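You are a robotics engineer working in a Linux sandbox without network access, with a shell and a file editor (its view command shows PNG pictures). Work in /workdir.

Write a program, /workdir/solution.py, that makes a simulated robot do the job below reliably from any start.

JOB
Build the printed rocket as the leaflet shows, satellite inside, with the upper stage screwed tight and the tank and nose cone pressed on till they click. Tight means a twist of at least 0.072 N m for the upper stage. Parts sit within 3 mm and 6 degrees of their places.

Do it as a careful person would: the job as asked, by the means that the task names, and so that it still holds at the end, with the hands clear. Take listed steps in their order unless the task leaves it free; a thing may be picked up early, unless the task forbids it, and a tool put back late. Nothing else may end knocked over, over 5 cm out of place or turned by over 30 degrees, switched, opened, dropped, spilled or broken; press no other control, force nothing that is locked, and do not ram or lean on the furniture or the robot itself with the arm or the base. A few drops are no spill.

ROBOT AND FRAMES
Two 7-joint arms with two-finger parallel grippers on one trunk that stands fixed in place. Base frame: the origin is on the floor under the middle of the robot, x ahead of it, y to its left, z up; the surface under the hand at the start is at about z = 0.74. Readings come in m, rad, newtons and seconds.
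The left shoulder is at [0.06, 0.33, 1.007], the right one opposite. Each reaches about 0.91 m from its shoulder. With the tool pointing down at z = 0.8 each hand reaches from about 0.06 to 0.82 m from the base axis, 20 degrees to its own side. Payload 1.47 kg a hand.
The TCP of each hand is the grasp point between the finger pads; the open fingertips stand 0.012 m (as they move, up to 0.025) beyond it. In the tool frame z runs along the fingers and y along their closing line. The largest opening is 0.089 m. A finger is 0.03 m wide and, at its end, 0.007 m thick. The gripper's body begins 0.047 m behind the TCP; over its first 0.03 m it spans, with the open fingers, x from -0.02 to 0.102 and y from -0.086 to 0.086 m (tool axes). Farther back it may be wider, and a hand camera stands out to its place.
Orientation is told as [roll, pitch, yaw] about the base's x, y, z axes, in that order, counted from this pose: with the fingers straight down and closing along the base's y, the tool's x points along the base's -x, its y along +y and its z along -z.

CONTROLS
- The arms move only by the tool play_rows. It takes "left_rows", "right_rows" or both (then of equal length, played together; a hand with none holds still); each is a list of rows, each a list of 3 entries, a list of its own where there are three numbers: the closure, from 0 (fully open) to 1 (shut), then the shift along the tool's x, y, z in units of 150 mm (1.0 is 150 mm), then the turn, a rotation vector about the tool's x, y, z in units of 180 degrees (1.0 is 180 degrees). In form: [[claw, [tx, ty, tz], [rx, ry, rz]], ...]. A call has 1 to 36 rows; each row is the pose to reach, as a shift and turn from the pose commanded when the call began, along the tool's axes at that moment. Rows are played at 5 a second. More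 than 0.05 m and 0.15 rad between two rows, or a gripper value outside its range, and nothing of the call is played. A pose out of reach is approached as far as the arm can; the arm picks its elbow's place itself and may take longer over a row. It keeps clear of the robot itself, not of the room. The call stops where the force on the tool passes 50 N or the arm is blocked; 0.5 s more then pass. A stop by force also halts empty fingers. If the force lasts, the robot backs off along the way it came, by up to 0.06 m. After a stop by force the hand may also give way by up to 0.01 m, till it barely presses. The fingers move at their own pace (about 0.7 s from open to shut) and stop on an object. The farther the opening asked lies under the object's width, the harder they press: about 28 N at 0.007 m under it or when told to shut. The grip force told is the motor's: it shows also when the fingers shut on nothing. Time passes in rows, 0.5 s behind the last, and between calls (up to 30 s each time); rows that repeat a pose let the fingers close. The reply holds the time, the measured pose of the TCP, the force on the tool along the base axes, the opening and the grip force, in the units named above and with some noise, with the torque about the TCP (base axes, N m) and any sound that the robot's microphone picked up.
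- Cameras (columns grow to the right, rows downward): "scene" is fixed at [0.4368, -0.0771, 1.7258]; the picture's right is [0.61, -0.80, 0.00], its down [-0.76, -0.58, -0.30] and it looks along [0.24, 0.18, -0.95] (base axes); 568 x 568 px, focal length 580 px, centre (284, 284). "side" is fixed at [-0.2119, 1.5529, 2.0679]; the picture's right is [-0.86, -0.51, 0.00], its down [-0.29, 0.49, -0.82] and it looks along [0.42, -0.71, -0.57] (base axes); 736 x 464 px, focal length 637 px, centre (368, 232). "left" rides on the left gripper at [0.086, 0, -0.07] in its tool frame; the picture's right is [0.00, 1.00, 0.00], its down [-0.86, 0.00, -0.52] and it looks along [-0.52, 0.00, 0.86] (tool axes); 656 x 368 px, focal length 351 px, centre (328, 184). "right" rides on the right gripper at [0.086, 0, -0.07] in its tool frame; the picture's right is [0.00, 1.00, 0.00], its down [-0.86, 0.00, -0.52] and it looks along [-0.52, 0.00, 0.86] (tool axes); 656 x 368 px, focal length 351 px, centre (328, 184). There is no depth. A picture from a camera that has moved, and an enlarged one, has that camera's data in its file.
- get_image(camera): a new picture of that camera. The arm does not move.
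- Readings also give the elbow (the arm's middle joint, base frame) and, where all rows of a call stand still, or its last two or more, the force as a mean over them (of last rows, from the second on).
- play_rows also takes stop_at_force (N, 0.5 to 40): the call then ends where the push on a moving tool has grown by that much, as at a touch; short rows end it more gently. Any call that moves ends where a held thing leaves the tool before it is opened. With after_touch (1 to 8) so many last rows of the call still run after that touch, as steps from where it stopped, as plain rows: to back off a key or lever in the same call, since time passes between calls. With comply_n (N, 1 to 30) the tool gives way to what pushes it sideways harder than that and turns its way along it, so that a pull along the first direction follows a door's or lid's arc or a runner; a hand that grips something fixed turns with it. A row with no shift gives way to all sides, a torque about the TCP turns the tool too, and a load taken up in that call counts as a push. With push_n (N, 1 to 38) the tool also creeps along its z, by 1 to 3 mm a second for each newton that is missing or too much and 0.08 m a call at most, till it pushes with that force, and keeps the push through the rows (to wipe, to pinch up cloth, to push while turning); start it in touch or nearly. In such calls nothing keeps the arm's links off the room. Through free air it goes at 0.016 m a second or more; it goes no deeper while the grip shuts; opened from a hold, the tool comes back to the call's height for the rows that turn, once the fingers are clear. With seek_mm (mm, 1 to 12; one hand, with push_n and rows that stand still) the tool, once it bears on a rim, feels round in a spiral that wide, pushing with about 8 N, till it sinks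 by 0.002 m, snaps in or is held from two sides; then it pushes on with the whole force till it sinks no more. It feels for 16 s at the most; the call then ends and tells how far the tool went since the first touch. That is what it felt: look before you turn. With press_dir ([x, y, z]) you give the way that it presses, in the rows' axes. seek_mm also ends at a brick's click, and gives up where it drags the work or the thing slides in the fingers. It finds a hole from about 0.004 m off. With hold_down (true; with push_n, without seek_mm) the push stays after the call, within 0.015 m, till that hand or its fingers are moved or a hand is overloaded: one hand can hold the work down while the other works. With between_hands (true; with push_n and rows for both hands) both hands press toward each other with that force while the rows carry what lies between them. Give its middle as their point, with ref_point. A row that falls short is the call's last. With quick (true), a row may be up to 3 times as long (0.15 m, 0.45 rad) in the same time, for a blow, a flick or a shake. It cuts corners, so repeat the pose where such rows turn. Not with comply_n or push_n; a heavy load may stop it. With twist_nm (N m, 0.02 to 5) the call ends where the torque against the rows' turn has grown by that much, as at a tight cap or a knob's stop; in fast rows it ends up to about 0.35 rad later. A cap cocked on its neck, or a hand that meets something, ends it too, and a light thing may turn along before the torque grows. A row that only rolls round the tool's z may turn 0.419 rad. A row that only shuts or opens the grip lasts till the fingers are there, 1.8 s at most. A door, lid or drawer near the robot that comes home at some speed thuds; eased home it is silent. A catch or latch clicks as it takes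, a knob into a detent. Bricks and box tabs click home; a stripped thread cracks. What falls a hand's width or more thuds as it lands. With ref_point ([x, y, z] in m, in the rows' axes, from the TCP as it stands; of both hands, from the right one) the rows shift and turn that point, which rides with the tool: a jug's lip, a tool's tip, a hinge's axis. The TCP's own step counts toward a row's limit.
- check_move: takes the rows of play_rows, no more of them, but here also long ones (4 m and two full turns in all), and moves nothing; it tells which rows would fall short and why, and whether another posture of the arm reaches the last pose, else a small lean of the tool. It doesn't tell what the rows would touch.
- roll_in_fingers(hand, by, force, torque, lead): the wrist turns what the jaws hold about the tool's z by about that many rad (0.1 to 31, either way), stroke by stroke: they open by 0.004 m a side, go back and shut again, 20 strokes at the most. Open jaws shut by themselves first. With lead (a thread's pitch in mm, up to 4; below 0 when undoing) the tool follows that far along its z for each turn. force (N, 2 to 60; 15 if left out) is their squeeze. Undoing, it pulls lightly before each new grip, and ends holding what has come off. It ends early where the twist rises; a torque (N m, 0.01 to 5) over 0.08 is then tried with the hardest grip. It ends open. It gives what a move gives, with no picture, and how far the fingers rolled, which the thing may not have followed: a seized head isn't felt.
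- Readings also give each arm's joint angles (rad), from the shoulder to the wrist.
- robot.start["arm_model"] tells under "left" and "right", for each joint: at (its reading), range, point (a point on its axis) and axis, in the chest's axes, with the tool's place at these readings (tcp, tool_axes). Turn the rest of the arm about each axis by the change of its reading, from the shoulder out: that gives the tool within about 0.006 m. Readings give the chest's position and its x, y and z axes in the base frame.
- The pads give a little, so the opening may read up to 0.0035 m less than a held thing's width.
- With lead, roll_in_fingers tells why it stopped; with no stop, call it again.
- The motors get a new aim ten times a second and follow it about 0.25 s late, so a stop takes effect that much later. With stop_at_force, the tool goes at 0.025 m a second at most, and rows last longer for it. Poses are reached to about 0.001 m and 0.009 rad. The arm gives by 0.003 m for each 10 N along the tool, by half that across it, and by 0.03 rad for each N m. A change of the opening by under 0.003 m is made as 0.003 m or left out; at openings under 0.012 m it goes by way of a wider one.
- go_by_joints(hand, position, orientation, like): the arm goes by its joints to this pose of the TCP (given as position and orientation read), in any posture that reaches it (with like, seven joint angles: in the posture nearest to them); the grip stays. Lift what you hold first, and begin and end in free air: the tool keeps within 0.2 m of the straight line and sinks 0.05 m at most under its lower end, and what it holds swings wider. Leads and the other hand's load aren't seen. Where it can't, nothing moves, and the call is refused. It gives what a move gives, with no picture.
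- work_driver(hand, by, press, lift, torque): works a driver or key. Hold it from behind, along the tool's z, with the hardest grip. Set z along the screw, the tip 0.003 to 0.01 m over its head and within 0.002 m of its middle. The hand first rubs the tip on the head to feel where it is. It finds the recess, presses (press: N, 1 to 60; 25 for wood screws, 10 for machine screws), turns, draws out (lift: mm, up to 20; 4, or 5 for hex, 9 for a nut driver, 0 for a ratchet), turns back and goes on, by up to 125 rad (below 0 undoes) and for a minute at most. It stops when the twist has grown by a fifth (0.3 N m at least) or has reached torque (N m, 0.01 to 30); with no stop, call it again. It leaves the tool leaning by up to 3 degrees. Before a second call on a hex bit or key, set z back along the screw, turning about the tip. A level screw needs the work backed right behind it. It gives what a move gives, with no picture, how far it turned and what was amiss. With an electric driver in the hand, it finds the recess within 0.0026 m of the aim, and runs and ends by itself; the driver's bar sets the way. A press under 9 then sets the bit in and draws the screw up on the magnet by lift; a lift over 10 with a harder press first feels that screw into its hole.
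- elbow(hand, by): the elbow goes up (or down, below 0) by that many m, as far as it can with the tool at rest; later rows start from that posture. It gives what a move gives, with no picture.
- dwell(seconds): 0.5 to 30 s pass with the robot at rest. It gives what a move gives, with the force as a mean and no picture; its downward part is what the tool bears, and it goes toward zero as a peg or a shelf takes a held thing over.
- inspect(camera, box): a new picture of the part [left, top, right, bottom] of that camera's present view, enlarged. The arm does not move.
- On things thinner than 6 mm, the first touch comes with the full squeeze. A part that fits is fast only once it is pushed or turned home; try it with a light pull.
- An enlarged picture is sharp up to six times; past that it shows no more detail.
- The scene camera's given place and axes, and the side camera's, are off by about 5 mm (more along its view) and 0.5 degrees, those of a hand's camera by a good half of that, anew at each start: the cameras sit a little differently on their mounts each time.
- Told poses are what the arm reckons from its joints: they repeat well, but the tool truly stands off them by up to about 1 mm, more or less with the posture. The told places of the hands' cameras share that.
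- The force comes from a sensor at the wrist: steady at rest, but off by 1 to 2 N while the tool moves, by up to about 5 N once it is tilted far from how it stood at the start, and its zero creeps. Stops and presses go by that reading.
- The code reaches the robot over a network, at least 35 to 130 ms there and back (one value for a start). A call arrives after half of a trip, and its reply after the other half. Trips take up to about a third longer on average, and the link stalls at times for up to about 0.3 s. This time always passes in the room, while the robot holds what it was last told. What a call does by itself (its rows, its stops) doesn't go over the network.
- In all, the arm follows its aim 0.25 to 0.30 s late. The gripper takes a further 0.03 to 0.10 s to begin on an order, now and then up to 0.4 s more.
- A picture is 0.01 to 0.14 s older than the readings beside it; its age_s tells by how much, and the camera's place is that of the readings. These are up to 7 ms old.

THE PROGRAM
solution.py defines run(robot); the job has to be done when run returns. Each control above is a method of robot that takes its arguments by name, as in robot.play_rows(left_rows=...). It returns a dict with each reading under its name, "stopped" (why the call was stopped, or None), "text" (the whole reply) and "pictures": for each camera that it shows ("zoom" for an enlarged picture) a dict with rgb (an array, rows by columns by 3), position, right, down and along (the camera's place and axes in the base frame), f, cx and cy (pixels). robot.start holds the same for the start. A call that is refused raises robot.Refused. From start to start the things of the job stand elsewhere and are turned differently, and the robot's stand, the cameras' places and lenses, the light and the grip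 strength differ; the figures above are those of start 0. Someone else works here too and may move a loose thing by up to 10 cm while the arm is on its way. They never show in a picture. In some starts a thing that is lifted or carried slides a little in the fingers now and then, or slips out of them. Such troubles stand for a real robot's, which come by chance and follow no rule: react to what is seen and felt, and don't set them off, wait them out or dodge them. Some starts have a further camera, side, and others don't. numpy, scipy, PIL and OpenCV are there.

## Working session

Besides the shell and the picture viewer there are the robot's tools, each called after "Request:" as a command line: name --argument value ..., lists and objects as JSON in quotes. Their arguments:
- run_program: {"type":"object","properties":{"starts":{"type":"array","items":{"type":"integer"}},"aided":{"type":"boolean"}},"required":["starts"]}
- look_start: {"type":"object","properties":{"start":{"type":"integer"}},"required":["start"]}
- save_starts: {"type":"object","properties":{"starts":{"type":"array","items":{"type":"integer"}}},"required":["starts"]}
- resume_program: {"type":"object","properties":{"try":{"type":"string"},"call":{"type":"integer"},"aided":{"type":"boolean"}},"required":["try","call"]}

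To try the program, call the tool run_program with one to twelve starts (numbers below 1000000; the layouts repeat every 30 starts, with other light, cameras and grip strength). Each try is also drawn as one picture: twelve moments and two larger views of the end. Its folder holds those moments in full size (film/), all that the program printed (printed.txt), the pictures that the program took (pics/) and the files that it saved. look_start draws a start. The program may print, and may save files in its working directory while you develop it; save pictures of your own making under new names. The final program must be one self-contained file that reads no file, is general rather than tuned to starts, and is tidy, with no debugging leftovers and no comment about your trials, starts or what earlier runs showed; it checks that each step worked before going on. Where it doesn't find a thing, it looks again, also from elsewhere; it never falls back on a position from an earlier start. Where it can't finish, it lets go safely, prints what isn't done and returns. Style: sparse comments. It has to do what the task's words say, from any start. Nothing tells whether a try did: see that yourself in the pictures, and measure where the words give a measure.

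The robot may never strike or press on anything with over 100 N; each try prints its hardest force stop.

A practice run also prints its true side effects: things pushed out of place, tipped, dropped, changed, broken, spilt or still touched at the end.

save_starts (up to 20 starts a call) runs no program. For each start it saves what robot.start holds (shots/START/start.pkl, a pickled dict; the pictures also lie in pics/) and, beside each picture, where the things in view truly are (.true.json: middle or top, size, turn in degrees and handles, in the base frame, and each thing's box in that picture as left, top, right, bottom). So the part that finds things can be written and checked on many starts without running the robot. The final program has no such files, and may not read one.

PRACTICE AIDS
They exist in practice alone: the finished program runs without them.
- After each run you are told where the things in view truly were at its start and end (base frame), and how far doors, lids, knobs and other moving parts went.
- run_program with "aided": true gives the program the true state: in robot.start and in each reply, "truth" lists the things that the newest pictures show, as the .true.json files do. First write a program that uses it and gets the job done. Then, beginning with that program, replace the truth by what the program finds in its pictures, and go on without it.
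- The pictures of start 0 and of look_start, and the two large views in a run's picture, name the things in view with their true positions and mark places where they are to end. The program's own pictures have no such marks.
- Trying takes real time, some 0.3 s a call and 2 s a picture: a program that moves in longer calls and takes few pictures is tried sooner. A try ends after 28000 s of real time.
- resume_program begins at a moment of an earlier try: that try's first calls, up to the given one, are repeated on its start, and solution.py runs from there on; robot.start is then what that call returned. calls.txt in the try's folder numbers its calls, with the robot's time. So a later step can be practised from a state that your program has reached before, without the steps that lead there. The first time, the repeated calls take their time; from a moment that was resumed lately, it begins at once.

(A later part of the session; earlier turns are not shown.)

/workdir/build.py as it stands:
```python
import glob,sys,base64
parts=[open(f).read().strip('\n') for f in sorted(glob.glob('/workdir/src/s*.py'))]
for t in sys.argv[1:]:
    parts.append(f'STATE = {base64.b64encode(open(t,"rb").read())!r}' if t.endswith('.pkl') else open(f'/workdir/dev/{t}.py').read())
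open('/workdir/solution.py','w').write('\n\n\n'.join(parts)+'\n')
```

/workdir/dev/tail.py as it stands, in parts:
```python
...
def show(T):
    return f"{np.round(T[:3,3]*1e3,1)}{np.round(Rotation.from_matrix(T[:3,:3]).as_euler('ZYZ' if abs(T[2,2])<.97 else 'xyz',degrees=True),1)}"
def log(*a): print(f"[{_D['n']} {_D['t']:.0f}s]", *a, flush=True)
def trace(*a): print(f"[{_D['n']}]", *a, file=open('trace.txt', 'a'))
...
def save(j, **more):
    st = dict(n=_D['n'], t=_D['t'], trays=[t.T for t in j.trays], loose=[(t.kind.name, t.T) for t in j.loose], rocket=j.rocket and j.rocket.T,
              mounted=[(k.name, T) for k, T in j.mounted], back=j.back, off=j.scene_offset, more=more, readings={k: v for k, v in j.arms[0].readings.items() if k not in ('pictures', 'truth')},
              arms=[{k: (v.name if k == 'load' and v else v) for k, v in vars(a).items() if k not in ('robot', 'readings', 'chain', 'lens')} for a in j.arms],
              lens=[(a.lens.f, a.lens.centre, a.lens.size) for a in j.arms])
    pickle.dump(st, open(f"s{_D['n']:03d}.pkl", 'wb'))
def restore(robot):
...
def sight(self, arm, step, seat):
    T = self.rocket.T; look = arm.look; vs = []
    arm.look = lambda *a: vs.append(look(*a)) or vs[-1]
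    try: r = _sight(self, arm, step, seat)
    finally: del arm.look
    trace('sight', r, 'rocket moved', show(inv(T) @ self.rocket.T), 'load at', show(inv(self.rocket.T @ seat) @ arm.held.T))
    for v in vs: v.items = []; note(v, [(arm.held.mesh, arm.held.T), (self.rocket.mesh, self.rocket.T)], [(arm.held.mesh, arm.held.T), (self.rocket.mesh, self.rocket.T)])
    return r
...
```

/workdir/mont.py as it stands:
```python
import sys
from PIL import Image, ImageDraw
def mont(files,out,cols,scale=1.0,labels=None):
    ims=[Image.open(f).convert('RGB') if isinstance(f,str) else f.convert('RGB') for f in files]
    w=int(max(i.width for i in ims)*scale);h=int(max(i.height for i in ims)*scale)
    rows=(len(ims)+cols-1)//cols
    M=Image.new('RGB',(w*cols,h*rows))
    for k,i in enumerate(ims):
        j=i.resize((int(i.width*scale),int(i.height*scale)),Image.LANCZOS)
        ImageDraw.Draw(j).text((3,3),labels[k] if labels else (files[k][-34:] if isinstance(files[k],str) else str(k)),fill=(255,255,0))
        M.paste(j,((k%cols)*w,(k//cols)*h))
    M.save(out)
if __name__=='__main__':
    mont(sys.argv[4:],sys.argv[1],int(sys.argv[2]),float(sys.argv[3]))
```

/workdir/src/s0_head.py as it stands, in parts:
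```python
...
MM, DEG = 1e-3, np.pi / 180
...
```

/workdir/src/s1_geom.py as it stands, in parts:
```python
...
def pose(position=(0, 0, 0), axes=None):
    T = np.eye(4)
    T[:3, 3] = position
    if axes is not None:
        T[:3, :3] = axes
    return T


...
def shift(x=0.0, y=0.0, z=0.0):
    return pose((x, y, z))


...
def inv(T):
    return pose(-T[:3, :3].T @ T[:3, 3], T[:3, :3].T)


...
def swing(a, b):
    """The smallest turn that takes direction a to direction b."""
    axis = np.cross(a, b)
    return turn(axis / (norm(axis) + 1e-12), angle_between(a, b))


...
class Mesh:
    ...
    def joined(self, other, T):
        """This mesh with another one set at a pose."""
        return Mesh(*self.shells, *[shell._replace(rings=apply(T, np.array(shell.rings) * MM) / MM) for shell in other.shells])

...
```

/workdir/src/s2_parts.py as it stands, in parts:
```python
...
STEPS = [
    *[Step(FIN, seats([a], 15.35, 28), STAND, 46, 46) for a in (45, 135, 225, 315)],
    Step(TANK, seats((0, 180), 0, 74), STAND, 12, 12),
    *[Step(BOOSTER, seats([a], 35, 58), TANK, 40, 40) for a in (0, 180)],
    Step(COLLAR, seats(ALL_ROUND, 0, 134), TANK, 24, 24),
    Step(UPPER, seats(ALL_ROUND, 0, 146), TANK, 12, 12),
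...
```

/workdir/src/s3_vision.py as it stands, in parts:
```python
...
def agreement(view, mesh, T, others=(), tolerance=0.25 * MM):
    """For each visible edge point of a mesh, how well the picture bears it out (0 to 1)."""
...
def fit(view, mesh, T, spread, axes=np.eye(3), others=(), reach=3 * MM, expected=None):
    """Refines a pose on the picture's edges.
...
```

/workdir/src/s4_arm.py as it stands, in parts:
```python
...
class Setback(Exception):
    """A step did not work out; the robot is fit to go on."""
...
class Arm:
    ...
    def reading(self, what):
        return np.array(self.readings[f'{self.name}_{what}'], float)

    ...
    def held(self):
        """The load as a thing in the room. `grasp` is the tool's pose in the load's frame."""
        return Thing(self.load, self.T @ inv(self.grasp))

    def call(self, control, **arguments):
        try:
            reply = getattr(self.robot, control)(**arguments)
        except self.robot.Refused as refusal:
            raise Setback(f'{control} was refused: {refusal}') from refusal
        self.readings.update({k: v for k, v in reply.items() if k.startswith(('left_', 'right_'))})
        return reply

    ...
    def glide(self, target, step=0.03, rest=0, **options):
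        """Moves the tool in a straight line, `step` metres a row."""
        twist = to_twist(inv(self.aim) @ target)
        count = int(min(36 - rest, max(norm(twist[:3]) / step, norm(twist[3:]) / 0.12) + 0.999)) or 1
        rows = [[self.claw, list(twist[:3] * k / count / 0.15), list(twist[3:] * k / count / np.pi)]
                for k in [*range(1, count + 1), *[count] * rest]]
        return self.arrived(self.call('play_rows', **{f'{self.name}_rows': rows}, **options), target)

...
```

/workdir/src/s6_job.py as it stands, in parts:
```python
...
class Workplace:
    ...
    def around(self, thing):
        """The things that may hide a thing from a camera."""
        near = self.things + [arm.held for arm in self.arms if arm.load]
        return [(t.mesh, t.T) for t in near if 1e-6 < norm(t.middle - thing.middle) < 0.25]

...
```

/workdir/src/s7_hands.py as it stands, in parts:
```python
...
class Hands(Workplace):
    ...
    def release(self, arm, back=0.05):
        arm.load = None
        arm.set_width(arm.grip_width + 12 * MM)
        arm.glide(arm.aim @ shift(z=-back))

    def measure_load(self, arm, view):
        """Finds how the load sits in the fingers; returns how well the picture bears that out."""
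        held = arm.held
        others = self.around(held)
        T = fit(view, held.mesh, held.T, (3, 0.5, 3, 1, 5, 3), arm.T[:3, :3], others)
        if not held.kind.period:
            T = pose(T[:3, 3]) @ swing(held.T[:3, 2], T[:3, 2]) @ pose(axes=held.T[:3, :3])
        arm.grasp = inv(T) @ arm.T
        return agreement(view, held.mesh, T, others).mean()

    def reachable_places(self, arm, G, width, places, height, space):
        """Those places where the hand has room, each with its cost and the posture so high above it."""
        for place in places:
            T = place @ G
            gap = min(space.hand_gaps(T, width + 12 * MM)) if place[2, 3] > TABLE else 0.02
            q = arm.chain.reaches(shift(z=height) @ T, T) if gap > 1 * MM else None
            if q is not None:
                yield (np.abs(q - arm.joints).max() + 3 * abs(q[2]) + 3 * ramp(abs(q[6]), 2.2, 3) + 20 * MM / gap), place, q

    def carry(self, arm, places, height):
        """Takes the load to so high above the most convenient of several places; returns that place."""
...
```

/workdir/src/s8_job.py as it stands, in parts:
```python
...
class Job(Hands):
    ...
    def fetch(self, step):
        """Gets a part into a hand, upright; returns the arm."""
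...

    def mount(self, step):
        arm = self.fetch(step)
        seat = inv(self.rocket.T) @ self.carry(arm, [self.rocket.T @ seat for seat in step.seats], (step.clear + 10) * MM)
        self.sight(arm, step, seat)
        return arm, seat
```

View /workdir/v/a.png

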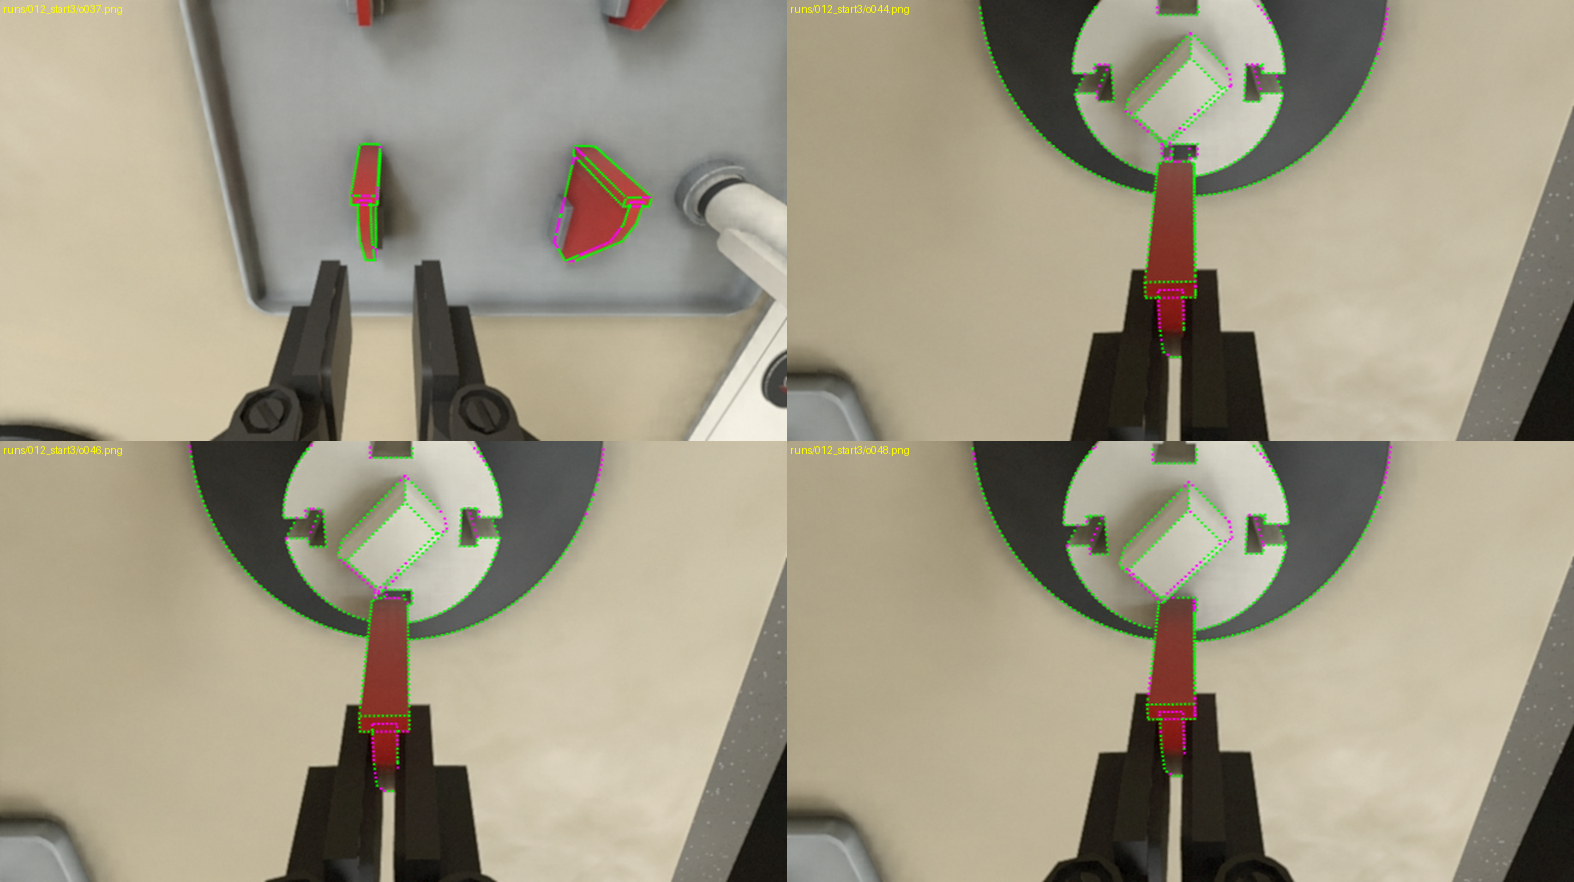

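```bash
cd /workdir
cat > dev/x3.py <<'E'
def run(robot):
    j, m = restore(robot); seat = m['seat']; arm = j.arms[0]; step = STEPS[0]
    def at(): return f"{show(inv(j.rocket.T @ seat) @ arm.held.T)} F{arm.reading('ft_force')}"
    def go(x, y, z, **k): return arm.glide(j.rocket.T @ seat @ shift(x * MM, y * MM, z * MM) @ arm.grasp, **k)
    for x, y, seek in [(0, .6, 0), (0, -.6, 0), (0, 1., 0), (0, -1.2, 1), (1.2, 0, 0), (-1.2, 0, 0), (1.8, .8, 1)]:
        go(0, 0, 56); go(x, y, 50, step=2 * MM); a = at()
        r = go(x, y, 41, step=MM, stop_at_force=3)
        log((x, y), a, '->', at(), bool(r['stopped']))
        if r['stopped']:
            j.sight(arm, step, seat); log('   seen', at())
            if seek:
                r = arm.glide(arm.aim, rest=2, push_n=8, seek_mm=3); arm.aim = arm.T
                log('   seek', at()); j.sight(arm, step, seat); log('   seen', at())
    go(0, 0, 56); j.sight(arm, step, seat); go(0, 0, 50, step=2 * MM); go(0, 0, 41, step=MM, stop_at_force=3); log(at())
    r = go(0, 0, 4, step=4 * MM, stop_at_force=6); log(at())
    r = go(0, 0, -4, step=MM, stop_at_force=4); log(at())
    j.release(arm)
E
python3 build.py runs/012_start3/s046.pkl tail x3
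```

```text
(no output)
```

Request:
resume_program --try "012_start3" --call 46

```text
start 3: the program ran to its end; ended at 152 s after 36 calls; force stops 0; side effects: none; picture: runs/013_start3/film.png
truly, at the start (base frame, m): rocket stand middle [0.714, 0.037, 0.783], turned 179.0 degrees; rocket fin middle [0.613, 0.317, 0.766], turned -90.0 degrees; rocket fin middle [0.697, 0.317, 0.766], turned -90.0 degrees; rocket fin middle [0.613, 0.227, 0.766], turned -90.0 degrees; rocket fin middle [0.697, 0.227, 0.766], turned -90.0 degrees; rocket booster middle [0.75, 0.32, 0.785], turned 0.0 degrees; rocket booster middle [0.75, 0.23, 0.785], turned 0.0 degrees; rocket collar middle [0.739, -0.212, 0.75], turned -90.0 degrees; model satellite middle [0.589, -0.163, 0.756], turned -90.0 degrees; fuel tank middle [0.735, -0.116, 0.786], turned -85.0 degrees; upper stage middle [0.641, -0.131, 0.764], turned 6.0 degrees; nose cone middle [0.653, -0.216, 0.773], turned -90.0 degrees; rocket section tray middle [0.673, -0.164, 0.747], turned -90.0 degrees
truly, at the end (base frame, m): rocket stand middle [0.387, 0.0, 0.783], turned -136.0 degrees; rocket fin middle [0.612, 0.317, 0.766], turned -90.0 degrees; rocket fin middle [0.696, 0.317, 0.766], turned -90.0 degrees; rocket fin middle [0.388, 0.039, 0.79], turned 89.0 degrees; rocket fin middle [0.696, 0.227, 0.766], turned -90.0 degrees; rocket booster middle [0.75, 0.32, 0.785], turned 0.0 degrees; rocket booster middle [0.749, 0.23, 0.785], turned 0.0 degrees; rocket collar middle [0.739, -0.212, 0.75], turned -90.0 degrees; model satellite middle [0.589, -0.163, 0.756], turned -90.0 degrees; fuel tank middle [0.735, -0.116, 0.786], turned -85.0 degrees; upper stage middle [0.641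, -0.131, 0.764], turned 6.0 degrees; nose cone middle [0.653, -0.216, 0.773], turned -90.0 degrees; rocket section tray middle [0.673, -0.164, 0.747], turned -90.0 degrees; fin tray middle [0.674, 0.275, 0.748], turned -90.0 degrees
[49 89s] (0, 0.6) [-1.1  1.  49.3][-0.  -0.1 -0.2] F[-0.1  0.  -0.4] -> [-0.   0.1 41.2][ 0.  -0.1  0. ] F[ 0.4  0.1 -0.3] False
[52 93s] (0, -0.6) [ 0.3 -0.3 50.3][-0.1  0.1 -0.1] F[-0.1  0.2 -0.4] -> [-0.  -0.4 41.6][-0.1  0.1 -0.1] F[-0.7 -0.1  0.1] False
[55 98s] (0, 1.0) [-0.9  0.9 49.9][-0.  -0.  -0.1] F[ 0.   0.2 -0.6] -> [-0.1  0.5 40.6][-0.  -0.  -0.1] F[-0.2  0.  -0.2] False
[58 102s] (0, -1.2) [-0.2 -2.1 50.6][-0.  -0.  -0.1] F[-0.1 -0.1 -0.1] -> [ 0.6 -1.2 45.3][ 0.2 -0.1  0.1] F[-0.4  0.2 -0.1] True
[59 102s]    seen [ 0.6 -1.3 45.1][0.1 0.2 0.5] F[-0.4  0.2 -0.1]
[60 116s]     play_rows stopped in row 3 (left hand): it sank and bears again, or is held from two sides; the commanded pose is now the measured one ['the left tool went since the first touch: [-0.0014, 0.0009, -0.0001]']
[60 116s]    seek [ 0.5  1.  -0.2][-1.   0.6 -1.1] F[-1.6  0.4  1.2]
[61 116s]    seen [-1.6 -0.6  1.4][-1.  -0.3 -0.2] F[-1.6  0.4  1.2]
[64 121s] (1.2, 0) [ 0.7 -0.2 50.1][-0.3  0.3 -0.1] F[ 0.1  0.1 -0.2] -> [-0.1 -0.5 45.3][ 0.2  0.3 -0.1] F[-0.2 -0.8 -0.2] True
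[65 121s]    seen [-0.6  0.1 45.1][ 0.4  1.8 -1.1] F[-0.2 -0.8 -0.2]
[68 126s] (-1.2, 0) [-0.7  0.3 49.5][-0.2 -0.1  0.1] F[ 0.   0.4 -0.3] -> [-1.  -0.3 40.4][-0.1 -0.1  0.1] F[ 0.   0.  -0.1] False
[71 130s] (1.8, 0.8) [ 2.   0.3 50.4][-0.2 -0.1  0.1] F[ 0.   0.1 -0.1] -> [ 1.9  0.1 46.8][-0.2 -0.1  0.1] F[0.1 0.2 0. ] True
[72 130s]    seen [ 3.7 -0.2 45.3][-0.4 -0.8  0.5] F[0.1 0.2 0. ]
[73 140s]     play_rows stopped in row 3 (left hand): it sank and bears again, or is held from two sides; the commanded pose is now the measured one ['the left tool went since the first touch: [0.0009, -0.0031, -0.0457]']
[73 140s]    seek [ 1.  -0.3 -0.5][-0.1 -0.6 -0.5] F[-0.3 -0.6  0.1]
[74 140s]    seen [-2.   0.5  1.5][ 0.2 -2.3 -3. ] F[-0.3 -0.6  0.1]
[78 146s] [ 0.4  0.4 40.5][ 0.2 -0.  -0.2] F[-0.3  0.3 -0.3]
[79 149s] [ 0.4 -0.  13.9][ 0.  -0.2  0.1] F[ 0.5 -1.1 -2.7]
[80 150s] [ 0.4 -0.1 13.9][ 0.  -0.2  0.1] F[-0.1 -0.3 -0.6]
```

```bash
cd /workdir
python3 - <<'E'
p='/workdir/src/s7_hands.py'; s=open(p).read()
a=s.index("        held = arm.held\n        others"); b=s.index("    def reachable_places")
s=s[:a]+'''        held = arm.held
        others = self.around(held)
        fits = [fit(view, held.mesh, held.T, spread, arm.T[:3, :3], others, reach)
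                for spread, reach in (((0.4, 0.4, 0.4, 0.5, 1, 1), 1.5 * MM), ((5, 0.5, 5, 1, 8, 3), 4 * MM))]
        firm, slid = [agreement(view, held.mesh, T, others).mean() for T in fits]
        T = fits[int(slid > firm + 0.04)]
        if not held.kind.period:
            T = pose(T[:3, 3]) @ swing(held.T[:3, 2], T[:3, 2]) @ pose(axes=held.T[:3, :3])
        arm.grasp = inv(T) @ arm.T
        return max(firm, slid)

'''+s[b:]
open(p,'w').write(s)
p='/workdir/src/s8_job.py'; s=open(p).read()
a=s.index("    def mount(self, step):")
s=s[:a]+'''    def height(self, arm, seat):
        """How far the load stands above its seat, in mm."""
        return (inv(self.rocket.T @ seat) @ arm.held.T)[2, 3] / MM

    def lower(self, arm, seat, height, **options):
        arm.glide(self.rocket.T @ seat @ shift(z=height * MM) @ arm.grasp, **options)
        return self.height(arm, seat)

    def enter(self, arm, step, seat):
        """Gets the load started in its slot or on its peg."""
        for attempt in range(4):
            self.sight(arm, step, seat)
            self.lower(arm, seat, step.clear + 4, step=3 * MM, stop_at_force=3)
            if step.clear > step.entry:
                self.lower(arm, seat, step.entry + 3, step=3 * MM, stop_at_force=3)
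            if self.lower(arm, seat, step.entry - 5, step=MM, stop_at_force=3) < step.entry - 2.5:
                return
            if attempt:
                arm.glide(arm.aim, rest=2, push_n=8, seek_mm=3, press_dir=list(-arm.T[2, :3]))
                if self.height(arm, seat) < step.entry - 2.5:
                    return
            self.lower(arm, seat, step.clear + 10, step=5 * MM)
        raise Setback(f'the {step.kind.name} does not go in')

    def approach(self, step):
        arm = self.fetch(step)
        seat = inv(self.rocket.T) @ self.carry(arm, [self.rocket.T @ seat for seat in step.seats], (step.clear + 10) * MM)
        return arm, seat

    def add(self, kind, seat):
        self.mounted.append((kind, seat))
        self.rocket.mesh = self.rocket.mesh.joined(kind.mesh, seat)

    def mount(self, step):
        arm, seat = self.approach(step)
        self.enter(arm, step, seat)
        self.lower(arm, seat, 3, step=4 * MM, stop_at_force=8)
        self.lower(arm, seat, -2, step=MM, stop_at_force=4)
        self.release(arm)
        self.add(step.kind, seat)
'''
open(p,'w').write(s)
p='/workdir/dev/tail.py'; s=open(p).read()
s+='''
_lower = Job.lower
def lower(self, arm, seat, height, **k):
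    r = _lower(self, arm, seat, height, **k)
    trace('lower', height, show(inv(self.rocket.T @ seat) @ arm.held.T), 'F', arm.reading('ft_force')); return r
Job.lower = lower
'''
s=s.replace("trace('sight', r,","trace('sight', np.round(r, 2),")
open(p,'w').write(s)
open('/workdir/tr.sh','w').write('''#!/bin/bash
# tr.sh RUN FROM TO : compact trace between call numbers
awk -v a=$2 -v b=$3 '{n=$1; gsub(/[][]/,"",n); if (n ~ /^[0-9]+$/) {c=n+0} if (c>=a && c<=b && n ~ /^[0-9]+$/) print}' /workdir/runs/$1/trace.txt | sed "s/ q\\[[^]]*\\]//; s/'stop_at_force'/saf/; s/  */ /g; s/stopped in row/STOP/; s/(left hand): //; s/(right hand): //; s/the force on the tool changed.*//" | cut -c1-${4:-190}
''')
E
chmod +x tr.sh
cat > dev/x3.py <<'E'
def run(robot):
    j, m = restore(robot)
    for step in STEPS[:4]:
        j.mount(step); save(j)
    step = STEPS[4]
    arm, seat = j.approach(step); save(j, seat=seat)
    j.enter(arm, step, seat); save(j, seat=seat)
    for f in (4, 10, 16, 24, 32):
        h = j.lower(arm, seat, -12, step=MM, stop_at_force=f)
        log(f, h, arm.reading('ft_force'))
    j.release(arm); j.add(step.kind, seat); save(j)
E
python3 build.py runs/012_start3/s033.pkl tail x3
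```

```text
(no output)
```

Request:
resume_program --try "012_start3" --call 33

```text
start 3: the program ran to its end; ended at 223 s after 90 calls; force stops 0; side effects: none; picture: runs/014_start3/film.png
truly, at the start (base frame, m): rocket stand middle [0.714, 0.037, 0.783], turned 179.0 degrees; rocket fin middle [0.613, 0.317, 0.766], turned -90.0 degrees; rocket fin middle [0.697, 0.317, 0.766], turned -90.0 degrees; rocket fin middle [0.613, 0.227, 0.766], turned -90.0 degrees; rocket fin middle [0.697, 0.227, 0.766], turned -90.0 degrees; rocket booster middle [0.75, 0.32, 0.785], turned 0.0 degrees; rocket booster middle [0.75, 0.23, 0.785], turned 0.0 degrees; rocket collar middle [0.739, -0.212, 0.75], turned -90.0 degrees; model satellite middle [0.589, -0.163, 0.756], turned -90.0 degrees; fuel tank middle [0.735, -0.116, 0.786], turned -85.0 degrees; upper stage middle [0.641, -0.131, 0.764], turned 6.0 degrees; nose cone middle [0.653, -0.216, 0.773], turned -90.0 degrees; rocket section tray middle [0.673, -0.164, 0.747], turned -90.0 degrees
truly, at the end (base frame, m): rocket stand middle [0.389, -0.001, 0.783], turned -135.0 degrees; rocket fin middle [0.35, -0.002, 0.79], turned 180.0 degrees; rocket fin middle [0.389, -0.04, 0.79], turned -89.0 degrees; rocket fin middle [0.389, 0.037, 0.79], turned 90.0 degrees; rocket fin middle [0.427, -0.001, 0.79], turned 0.0 degrees; rocket booster middle [0.749, 0.32, 0.785], turned 0.0 degrees; rocket booster middle [0.749, 0.23, 0.785], turned 0.0 degrees; rocket collar middle [0.739, -0.212, 0.75], turned -90.0 degrees; model satellite middle [0.589, -0.163, 0.756], turned -90.0 degrees; fuel tank middle [0.389, -0.001, 0.856], turned 45.0 degrees; upper stage middle [0.641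, -0.131, 0.764], turned 6.0 degrees; nose cone middle [0.653, -0.216, 0.773], turned -90.0 degrees; rocket section tray middle [0.673, -0.164, 0.747], turned -90.0 degrees; fin tray middle [0.673, 0.275, 0.748], turned -90.0 degrees
[117 209s] 4 0.6528159028130753 [0. 0. 1.]
[118 211s] 10 0.6528159028130753 [ 0.1 -0.4  1.2]
[119 214s] 16 0.6556552847946095 [-0.3 -0.3  1.4]
[120 217s]     play_rows stopped in row 13 (right hand): the force on the tool changed by as much as was asked; the commanded pose now lies on the row's line, as far along as  ['heard: snap']
[120 217s] 24 -0.8452704318338 [ 0.  -0.4  1.2]
[121 220s] 32 -0.8452704318338 [-7.4 -5.  21.5]
```

```bash
cd /workdir && ./tr.sh 014_start3 40 125 | grep -v "play\|go_b" | cut -c1-150; ./tr.sh 014_start3 114 123 | grep play
```

```text
[43] load fin 0.73 slid [ 0.35 0.52 -0.07] [ 0.07 -0.17 0.19]
[43] sight [0.73 0.8 ] rocket moved [-0.3 1. 0.6][-0.1 0.2 -0. ] load at [-0.9 -0.5 55.7][-0.2 -0.4 -0.2]
[44] lower 50 [-0.4 0.4 49.7][ 0.1 0. -0.2] F [ 0. 0.4 -0.3]
[45] lower 41 [-0.7 -0. 45.2][ 0.1 0. -0.2] F [-0.1 0.5 0.2]
[46] lower 56 [ 0.7 -0.3 56.4][ 0.1 -0. 0.3] F [-0.2 0. -0.5]
[47] load fin 0.75 slid [-0.27 -0.12 -0.14] [ 0.11 0.09 -1.29]
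[47] sight [0.75 0.81] rocket moved [ 0.5 -0.1 0.2][-0. 0. -0.1] load at [ 0.6 -0.5 56.4][0. 0.1 1.6]
[48] lower 50 [ 0.5 -0.2 49.5][ 0.2 -0. 0.2] F [ 0.1 0.2 -0.1]
[49] lower 41 [ 0.7 0.1 41.2][ 0.2 -0. 0.2] F [ 0. 0.4 -0.2]
[50] lower 3 [ 0.7 -0.4 2.6][-0.2 -0.1 -0.2] F [0. 2.6 0.7]
[51] lower -2 [ 0.9 0.2 -0.9][-0.2 -0. -0.2] F [ 0.4 1.3 -0.1]
[56] refind fin 0.81 moved [-6.78 -3.18 0.64] 0.8 [612.3 339.4 743.7][ 0.1 -0. -90.2]
[56] refind fin 0.68 moved [-6.88 -3.18 -0.14] 0.3 [696.6 339.3 743.3][ 0.3 -0.2 -89.3]
[64] load fin 0.73 slid [-0.36 0.27 -0.09] [-0.08 -0.07 -0.09]
[64] sight [0.73 0.77] rocket moved [ 0.2 0.4 -0.1][ 0.1 -0.3 0. ] load at [-0.4 1. 56.3][ 0.3 -0.2 -0.1]
[65] lower 50 [ 0.7 -0.2 50.4][-0.1 -0.1 -0.1] F [-0.1 0.1 -0.3]
[66] lower 41 [ 0.2 -0.4 41.1][-0.1 0. 0.3] F [-0.2 -0.3 -0.1]
[67] lower 3 [ 0.6 -0.3 3.2][-0.2 -0.1 0.3] F [-2.3 0.3 -0.1]
[68] lower -2 [ 0.3 0.3 -1.1][ 0.2 0.2 -0.1] F [-1.8 0.3 -0.3]
[73] refind fin 0.84 moved [-1.07 0.28 0.41] 0.7 [695.8 339.6 743.7][ 0.1 -0.1 -90. ]
[73] refind booster 0.69 moved [-8.07 -2.22 -0.25] 0.1 [753.5 320.6 744.6][-0. -0.2 0. ]
[81] load fin 0.72 slid [ 1.28 -1.27 -1.88] [-0.5 0.23 1.85]
[81] sight [0.72 0.74] rocket moved [-0.2 0.1 0.4][ 0.1 -0. 0.3] load at [-1.7 1.2 58.2][ 0.1 -0. -2.2]
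[82] lower 50 [ 0.8 -0.3 50. ][ 0.1 -0. -0.1] F [-0.2 0.2 -0.3]
[83] lower 41 [-0.3 -0.6 40.8][ 0.1 0.1 -0.2] F [ 0. 0.3 -0.2]
[84] lower 3 [-0.4 -0.3 2.9][ 0.1 -0. -0.1] F [-0.4 0.6 0.1]
[85] lower -2 [-0.2 -0.3 0.5][ 0.1 0. -0.1] F [-0.5 0.3 0.7]
[90] refind fin 0.80 moved [-1.49 0.71 0.8 ] 0.7 [695.4 250.1 744.2][ 0. -0.2 -89.6]
[90] refind booster 0.71 moved [-8.51 -1.41 -0.12] 0.6 [753.2 230.9 744.6][ 0. -0.2 0.1]
[97] load fin 0.67 slid [ 1.82 -0.25 -1.41] [ 0.12 0.38 -0.3 ]
[97] sight [0.67 0.65] rocket moved [-0.5 -0.1 -0.6][-0. 0.3 -0.2] load at [-1.6 -0.3 58.9][0.1 0.4 0.3]
[98] lower 50 [ 0.4 0.1 49.8][ 0.3 -0.3 0.4] F [ 0. -0.2 -0.6]
[99] lower 41 [-0.2 0.1 41.3][ 0.1 -0. 0.2] F [ 0. -0.2 -0.6]
[100] lower 3 [-0.2 0.3 2.8][ 0.1 -0. 0.2] F [ 0.3 -0.3 -0.6]
[101] lower -2 [-0.2 0.1 1.9][0.1 0. 0.2] F [-0.2 -0.2 -0.1]
[107] refind tank 0.80 moved [-4.19 -2.63 -5.58] 0.2 [ 735.8 -117. 743.4][-0.2 -0. 95. ]
[107] refind upper stage 0.68 moved [-4.66 -1.76 -2.26] 1.9 [ 641.8 -132. 743.2][ 0.2 -0.1 -3.2]
[114] load tank 0.90 slid [-0.52 0.89 0.35] [-0.06 -0.03 -0.13]
[114] sight [0.9 0.73] rocket moved [ 0.6 -1.4 -0.4][-0. -0.3 0.5] load at [ 1.6 -0.6 22.8][ 0. -0.4 -0.3]
[115] lower 16 [ 0.1 0.2 15.5][-0.1 0.1 0.1] F [ 0. 0.2 -0.4]
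[116] lower 7 [-0.2 -0.4 8.4][-0. 0. 0.1] F [ 0.2 -0.2 0.2]
[117] lower -12 [-0.3 -0.3 0.7][-0. 0. 0.1] F [0. 0. 1.]
[118] lower -12 [-0.3 -0.3 0.7][-0. 0. 0.1] F [ 0.1 -0.4 1.2]
[119] lower -12 [-0.4 -0.3 0.7][ 0. -0.1 -0. ] F [-0.3 -0.3 1.4]
[120] lower -12 [-0.2 -0. -0.8][ 0.1 -0. -0. ] F [ 0. -0.4 1.2]
[121] lower -12 [-0.2 -0. -0.8][ 0.1 -0. -0. ] F [-7.4 -5. 21.5]
 115 203.6 r play {saf: 3} [389.8 -1.6 882.5][ -0.3 0.1 -164.8] w48.0 F[ 0. 0.2 -0.4] 
 116 206.2 r play {saf: 3} [389.6 -0.9 875.4][ -0.2 0.1 -164.8] w48.0 F[ 0.2 -0.2 0.2] STOP 9 
 117 209.2 r play {saf: 4} [389.7 -0.9 867.7][ -0.2 0.1 -164.8] w48.0 F[0. 0. 1.] STOP 12 the force on the tool change 
 118 211.1 r play {saf: 10} [389.7 -0.9 867.7][ -0.2 0.1 -164.8] w48.0 F[ 0.1 -0.4 1.2] STOP 7 
 119 213.6 r play {saf: 16} [389.9 -0.7 867.7][ -0.1 0. -164.9] w48.0 F[-0.3 -0.3 1.4] STOP 10 the force on the tool change 
 120 216.8 r play {saf: 24} [389.8 -1.1 866.2][ -0.1 0.1 -164.9] w48.0 F[ 0. -0.4 1.2] STOP 13 the force on the tool change ['heard: snap']
 121 219.8 r play {saf: 32} [389.8 -1.1 866.2][ -0.1 0.1 -164.9] w48.0 F[-7.4 -5. 21.5] 
 122 221.6 r play [389.8 -1.1 866.2][ -0.1 0. -164.9] w59.7 F[0. 0. 0.4] 
 123 222.8 r play [389.1 -2.6 905.3][ -0.1 0. -164.9] w59.7 F[-0.2 -0.2 0.1] 
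```

```bash
cd /workdir
rm -f v/a.png; python3 mont.py v/a.png 2 1.2 runs/014_start3/o081.png runs/014_start3/o097.png runs/014_start3/o090.png runs/014_start3/o114.png
cat > dev/x3.py <<'E'
def run(robot):
    j, m = restore(robot)
    for step in STEPS[5:8]:
        j.mount(step); save(j)
    step = STEPS[8]
    arm, seat = j.approach(step); save(j, seat=seat)
    j.sight(arm, step, seat)
    j.lower(arm, seat, 16, step=3 * MM, stop_at_force=3)
    log(j.lower(arm, seat, 2, step=MM, stop_at_force=3)); save(j, seat=seat)
    for k in range(4):
        r = arm.call('roll_in_fingers', hand=arm.name, by=2 * np.pi, force=15, torque=0.06, lead=3); arm.aim = arm.T
        log(j.height(arm, seat), arm.reading('ft_force'), arm.reading('moment'), arm.width)
        save(j, seat=seat)
E
python3 build.py runs/014_start3/s123.pkl tail x3
```

```text
(no output)
```

View /workdir/v/a.png

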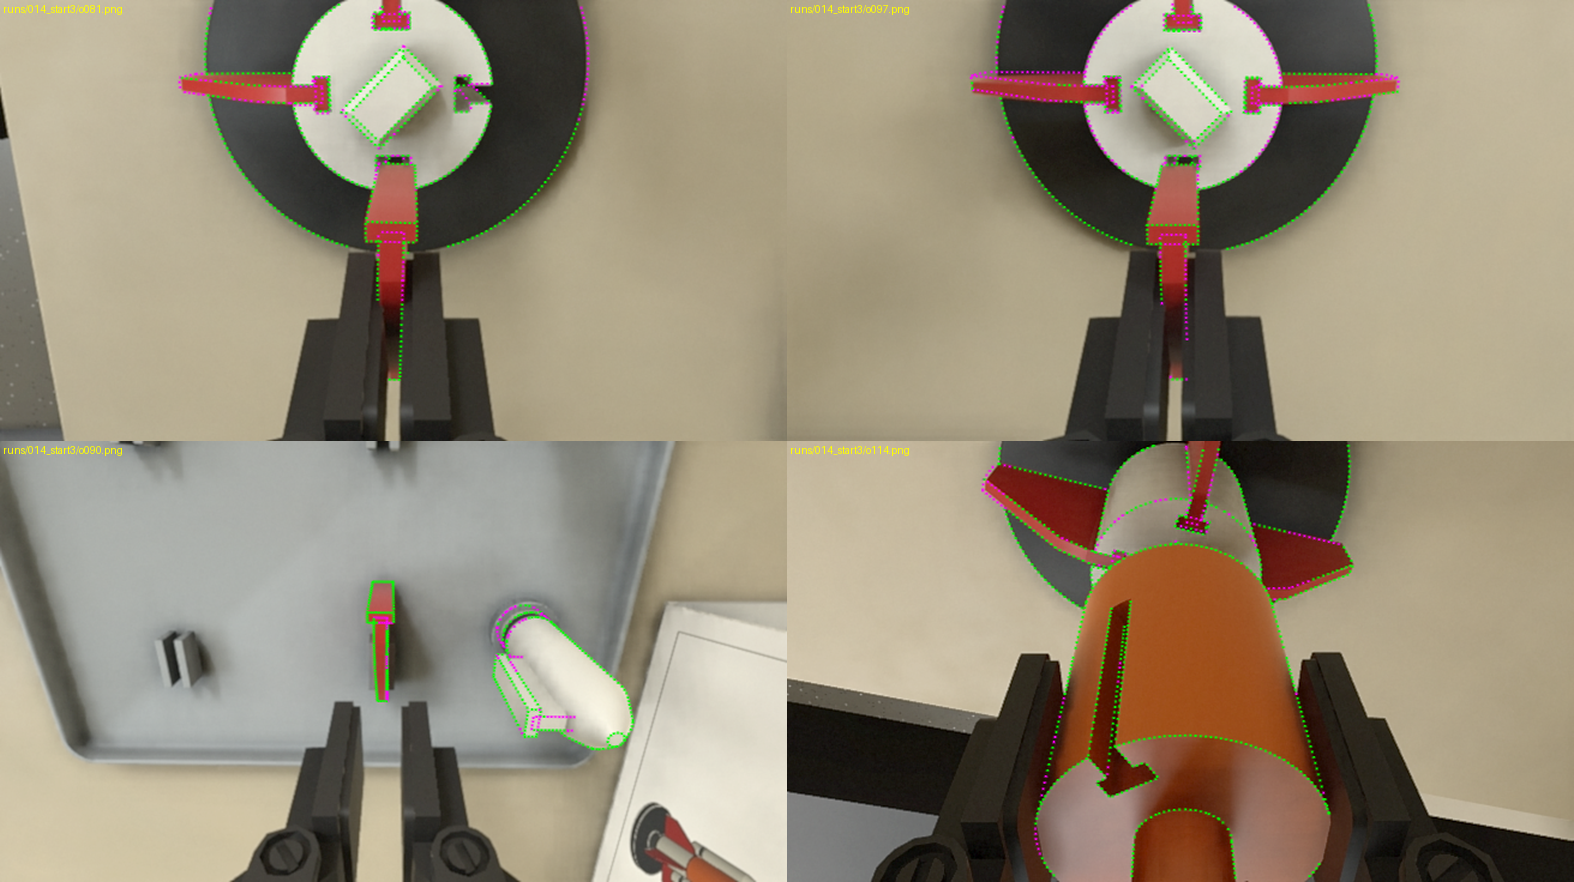

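Request:
resume_program --try "014_start3" --call 123

```text
start 3: the program crashed; ended at 261 s after 22 calls; force stops 0; side effects: rk booster0 is still touched; picture: runs/015_start3/film.png
truly, at the start (base frame, m): rocket stand middle [0.714, 0.037, 0.783], turned 179.0 degrees; rocket fin middle [0.613, 0.317, 0.766], turned -90.0 degrees; rocket fin middle [0.697, 0.317, 0.766], turned -90.0 degrees; rocket fin middle [0.613, 0.227, 0.766], turned -90.0 degrees; rocket fin middle [0.697, 0.227, 0.766], turned -90.0 degrees; rocket booster middle [0.75, 0.32, 0.785], turned 0.0 degrees; rocket booster middle [0.75, 0.23, 0.785], turned 0.0 degrees; rocket collar middle [0.739, -0.212, 0.75], turned -90.0 degrees; model satellite middle [0.589, -0.163, 0.756], turned -90.0 degrees; fuel tank middle [0.735, -0.116, 0.786], turned -85.0 degrees; upper stage middle [0.641, -0.131, 0.764], turned 6.0 degrees; nose cone middle [0.653, -0.216, 0.773], turned -90.0 degrees; rocket section tray middle [0.673, -0.164, 0.747], turned -90.0 degrees
truly, at the end (base frame, m): rocket stand middle [0.389, -0.001, 0.783], turned -135.0 degrees; rocket fin middle [0.35, -0.002, 0.79], turned 180.0 degrees; rocket fin middle [0.389, -0.04, 0.79], turned -89.0 degrees; rocket fin middle [0.389, 0.037, 0.79], turned 90.0 degrees; rocket fin middle [0.427, -0.001, 0.79], turned 0.0 degrees; rocket booster middle [0.749, 0.32, 0.805], turned 0.0 degrees; rocket booster middle [0.41, 0.019, 0.839], turned 44.0 degrees; rocket collar middle [0.739, -0.212, 0.75], turned -90.0 degrees; model satellite middle [0.589, -0.163, 0.756], turned -90.0 degrees; fuel tank middle [0.389, -0.001, 0.856], turned 45.0 degrees; upper stage middle [0.641, -0.131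, 0.764], turned 6.0 degrees; nose cone middle [0.653, -0.216, 0.773], turned -90.0 degrees; fin tray middle [0.673, 0.275, 0.748], turned -90.0 degrees; rocket leaflet middle [0.912, 0.033, 0.873], turned -89.0 degrees
Traceback (most recent call last):
  File "solution.py", line 1339, in run
    j.mount(step); save(j)
    ~~~~~~~^^^^^^
  File "solution.py", line 1209, in mount
    arm, seat = self.approach(step)
                ~~~~~~~~~~~~~^^^^^^
  File "solution.py", line 1201, in approach
    seat = inv(self.rocket.T) @ self.carry(arm, [self.rocket.T @ seat for seat in step.seats], (step.clear + 10) * MM)
                                ~~~~~~~~~~^^^^^^^^^^^^^^^^^^^^^^^^^^^^^^^^^^^^^^^^^^^^^^^^^^^^^^^^^^^^^^^^^^^^^^^^^^^^
  File "solution.py", line 1105, in carry
    self.travel(arm, q)
    ~~~~~~~~~~~^^^^^^^^
  File "solution.py", line 906, in travel
    raise Setback('found no clear way')
<run_path>.Setback: found no clear way
```

```bash
cd /workdir; ls; ls src dev runs; wc -l src/*.py dev/*.py
```

```text
build.py
dev
ls_true.py
mont.py
pics
runs
shots
solution.py
src
start0
tr.sh
v
dev:
__pycache__
b1.py
b2.py
base0.py
bundle.py
e1.py
e2.py
e3.py
e4.py
geom.py
k1.py
kin.py
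lib.py
m1.py
m2.py
m3.py
models_p.py
t1.py
t_det.py
t_plan.py
t_st.py
t_tray.py
tail.py
vis.py
x1.py
x2.py
x3.py

runs:
003_start0
004_start0
005_start0
006_start0
007_start1
008_start1
009_start1
010_start0
010_start1
010_start23
011_start0
011_start1
011_start12
011_start17
011_start21
011_start23
011_start26
011_start3
012_start3
013_start3
014_start3
015_start3

src:
s0_head.py
s1_geom.py
s2_parts.py
s3_vision.py
s4_arm.py
s5_plan.py
s6_job.py
s7_hands.py
s8_job.py
    19 src/s0_head.py
   178 src/s1_geom.py
   110 src/s2_parts.py
   262 src/s3_vision.py
   172 src/s4_arm.py
   110 src/s5_plan.py
   142 src/s6_job.py
    99 src/s7_hands.py
   106 src/s8_job.py
     6 dev/b1.py
    28 dev/b2.py
    54 dev/base0.py
    40 dev/bundle.py
    36 dev/e1.py
    43 dev/e2.py
    55 dev/e3.py
    25 dev/e4.py
   149 dev/geom.py
    17 dev/k1.py
    57 dev/kin.py
    39 dev/lib.py
    20 dev/m1.py
    18 dev/m2.py
    25 dev/m3.py
    45 dev/models_p.py
    17 dev/t1.py
    30 dev/t_det.py
    31 dev/t_plan.py
    19 dev/t_st.py
     8 dev/t_tray.py
   113 dev/tail.py
    52 dev/vis.py
    18 dev/x1.py
    13 dev/x2.py
    13 dev/x3.py
  2169 total
```

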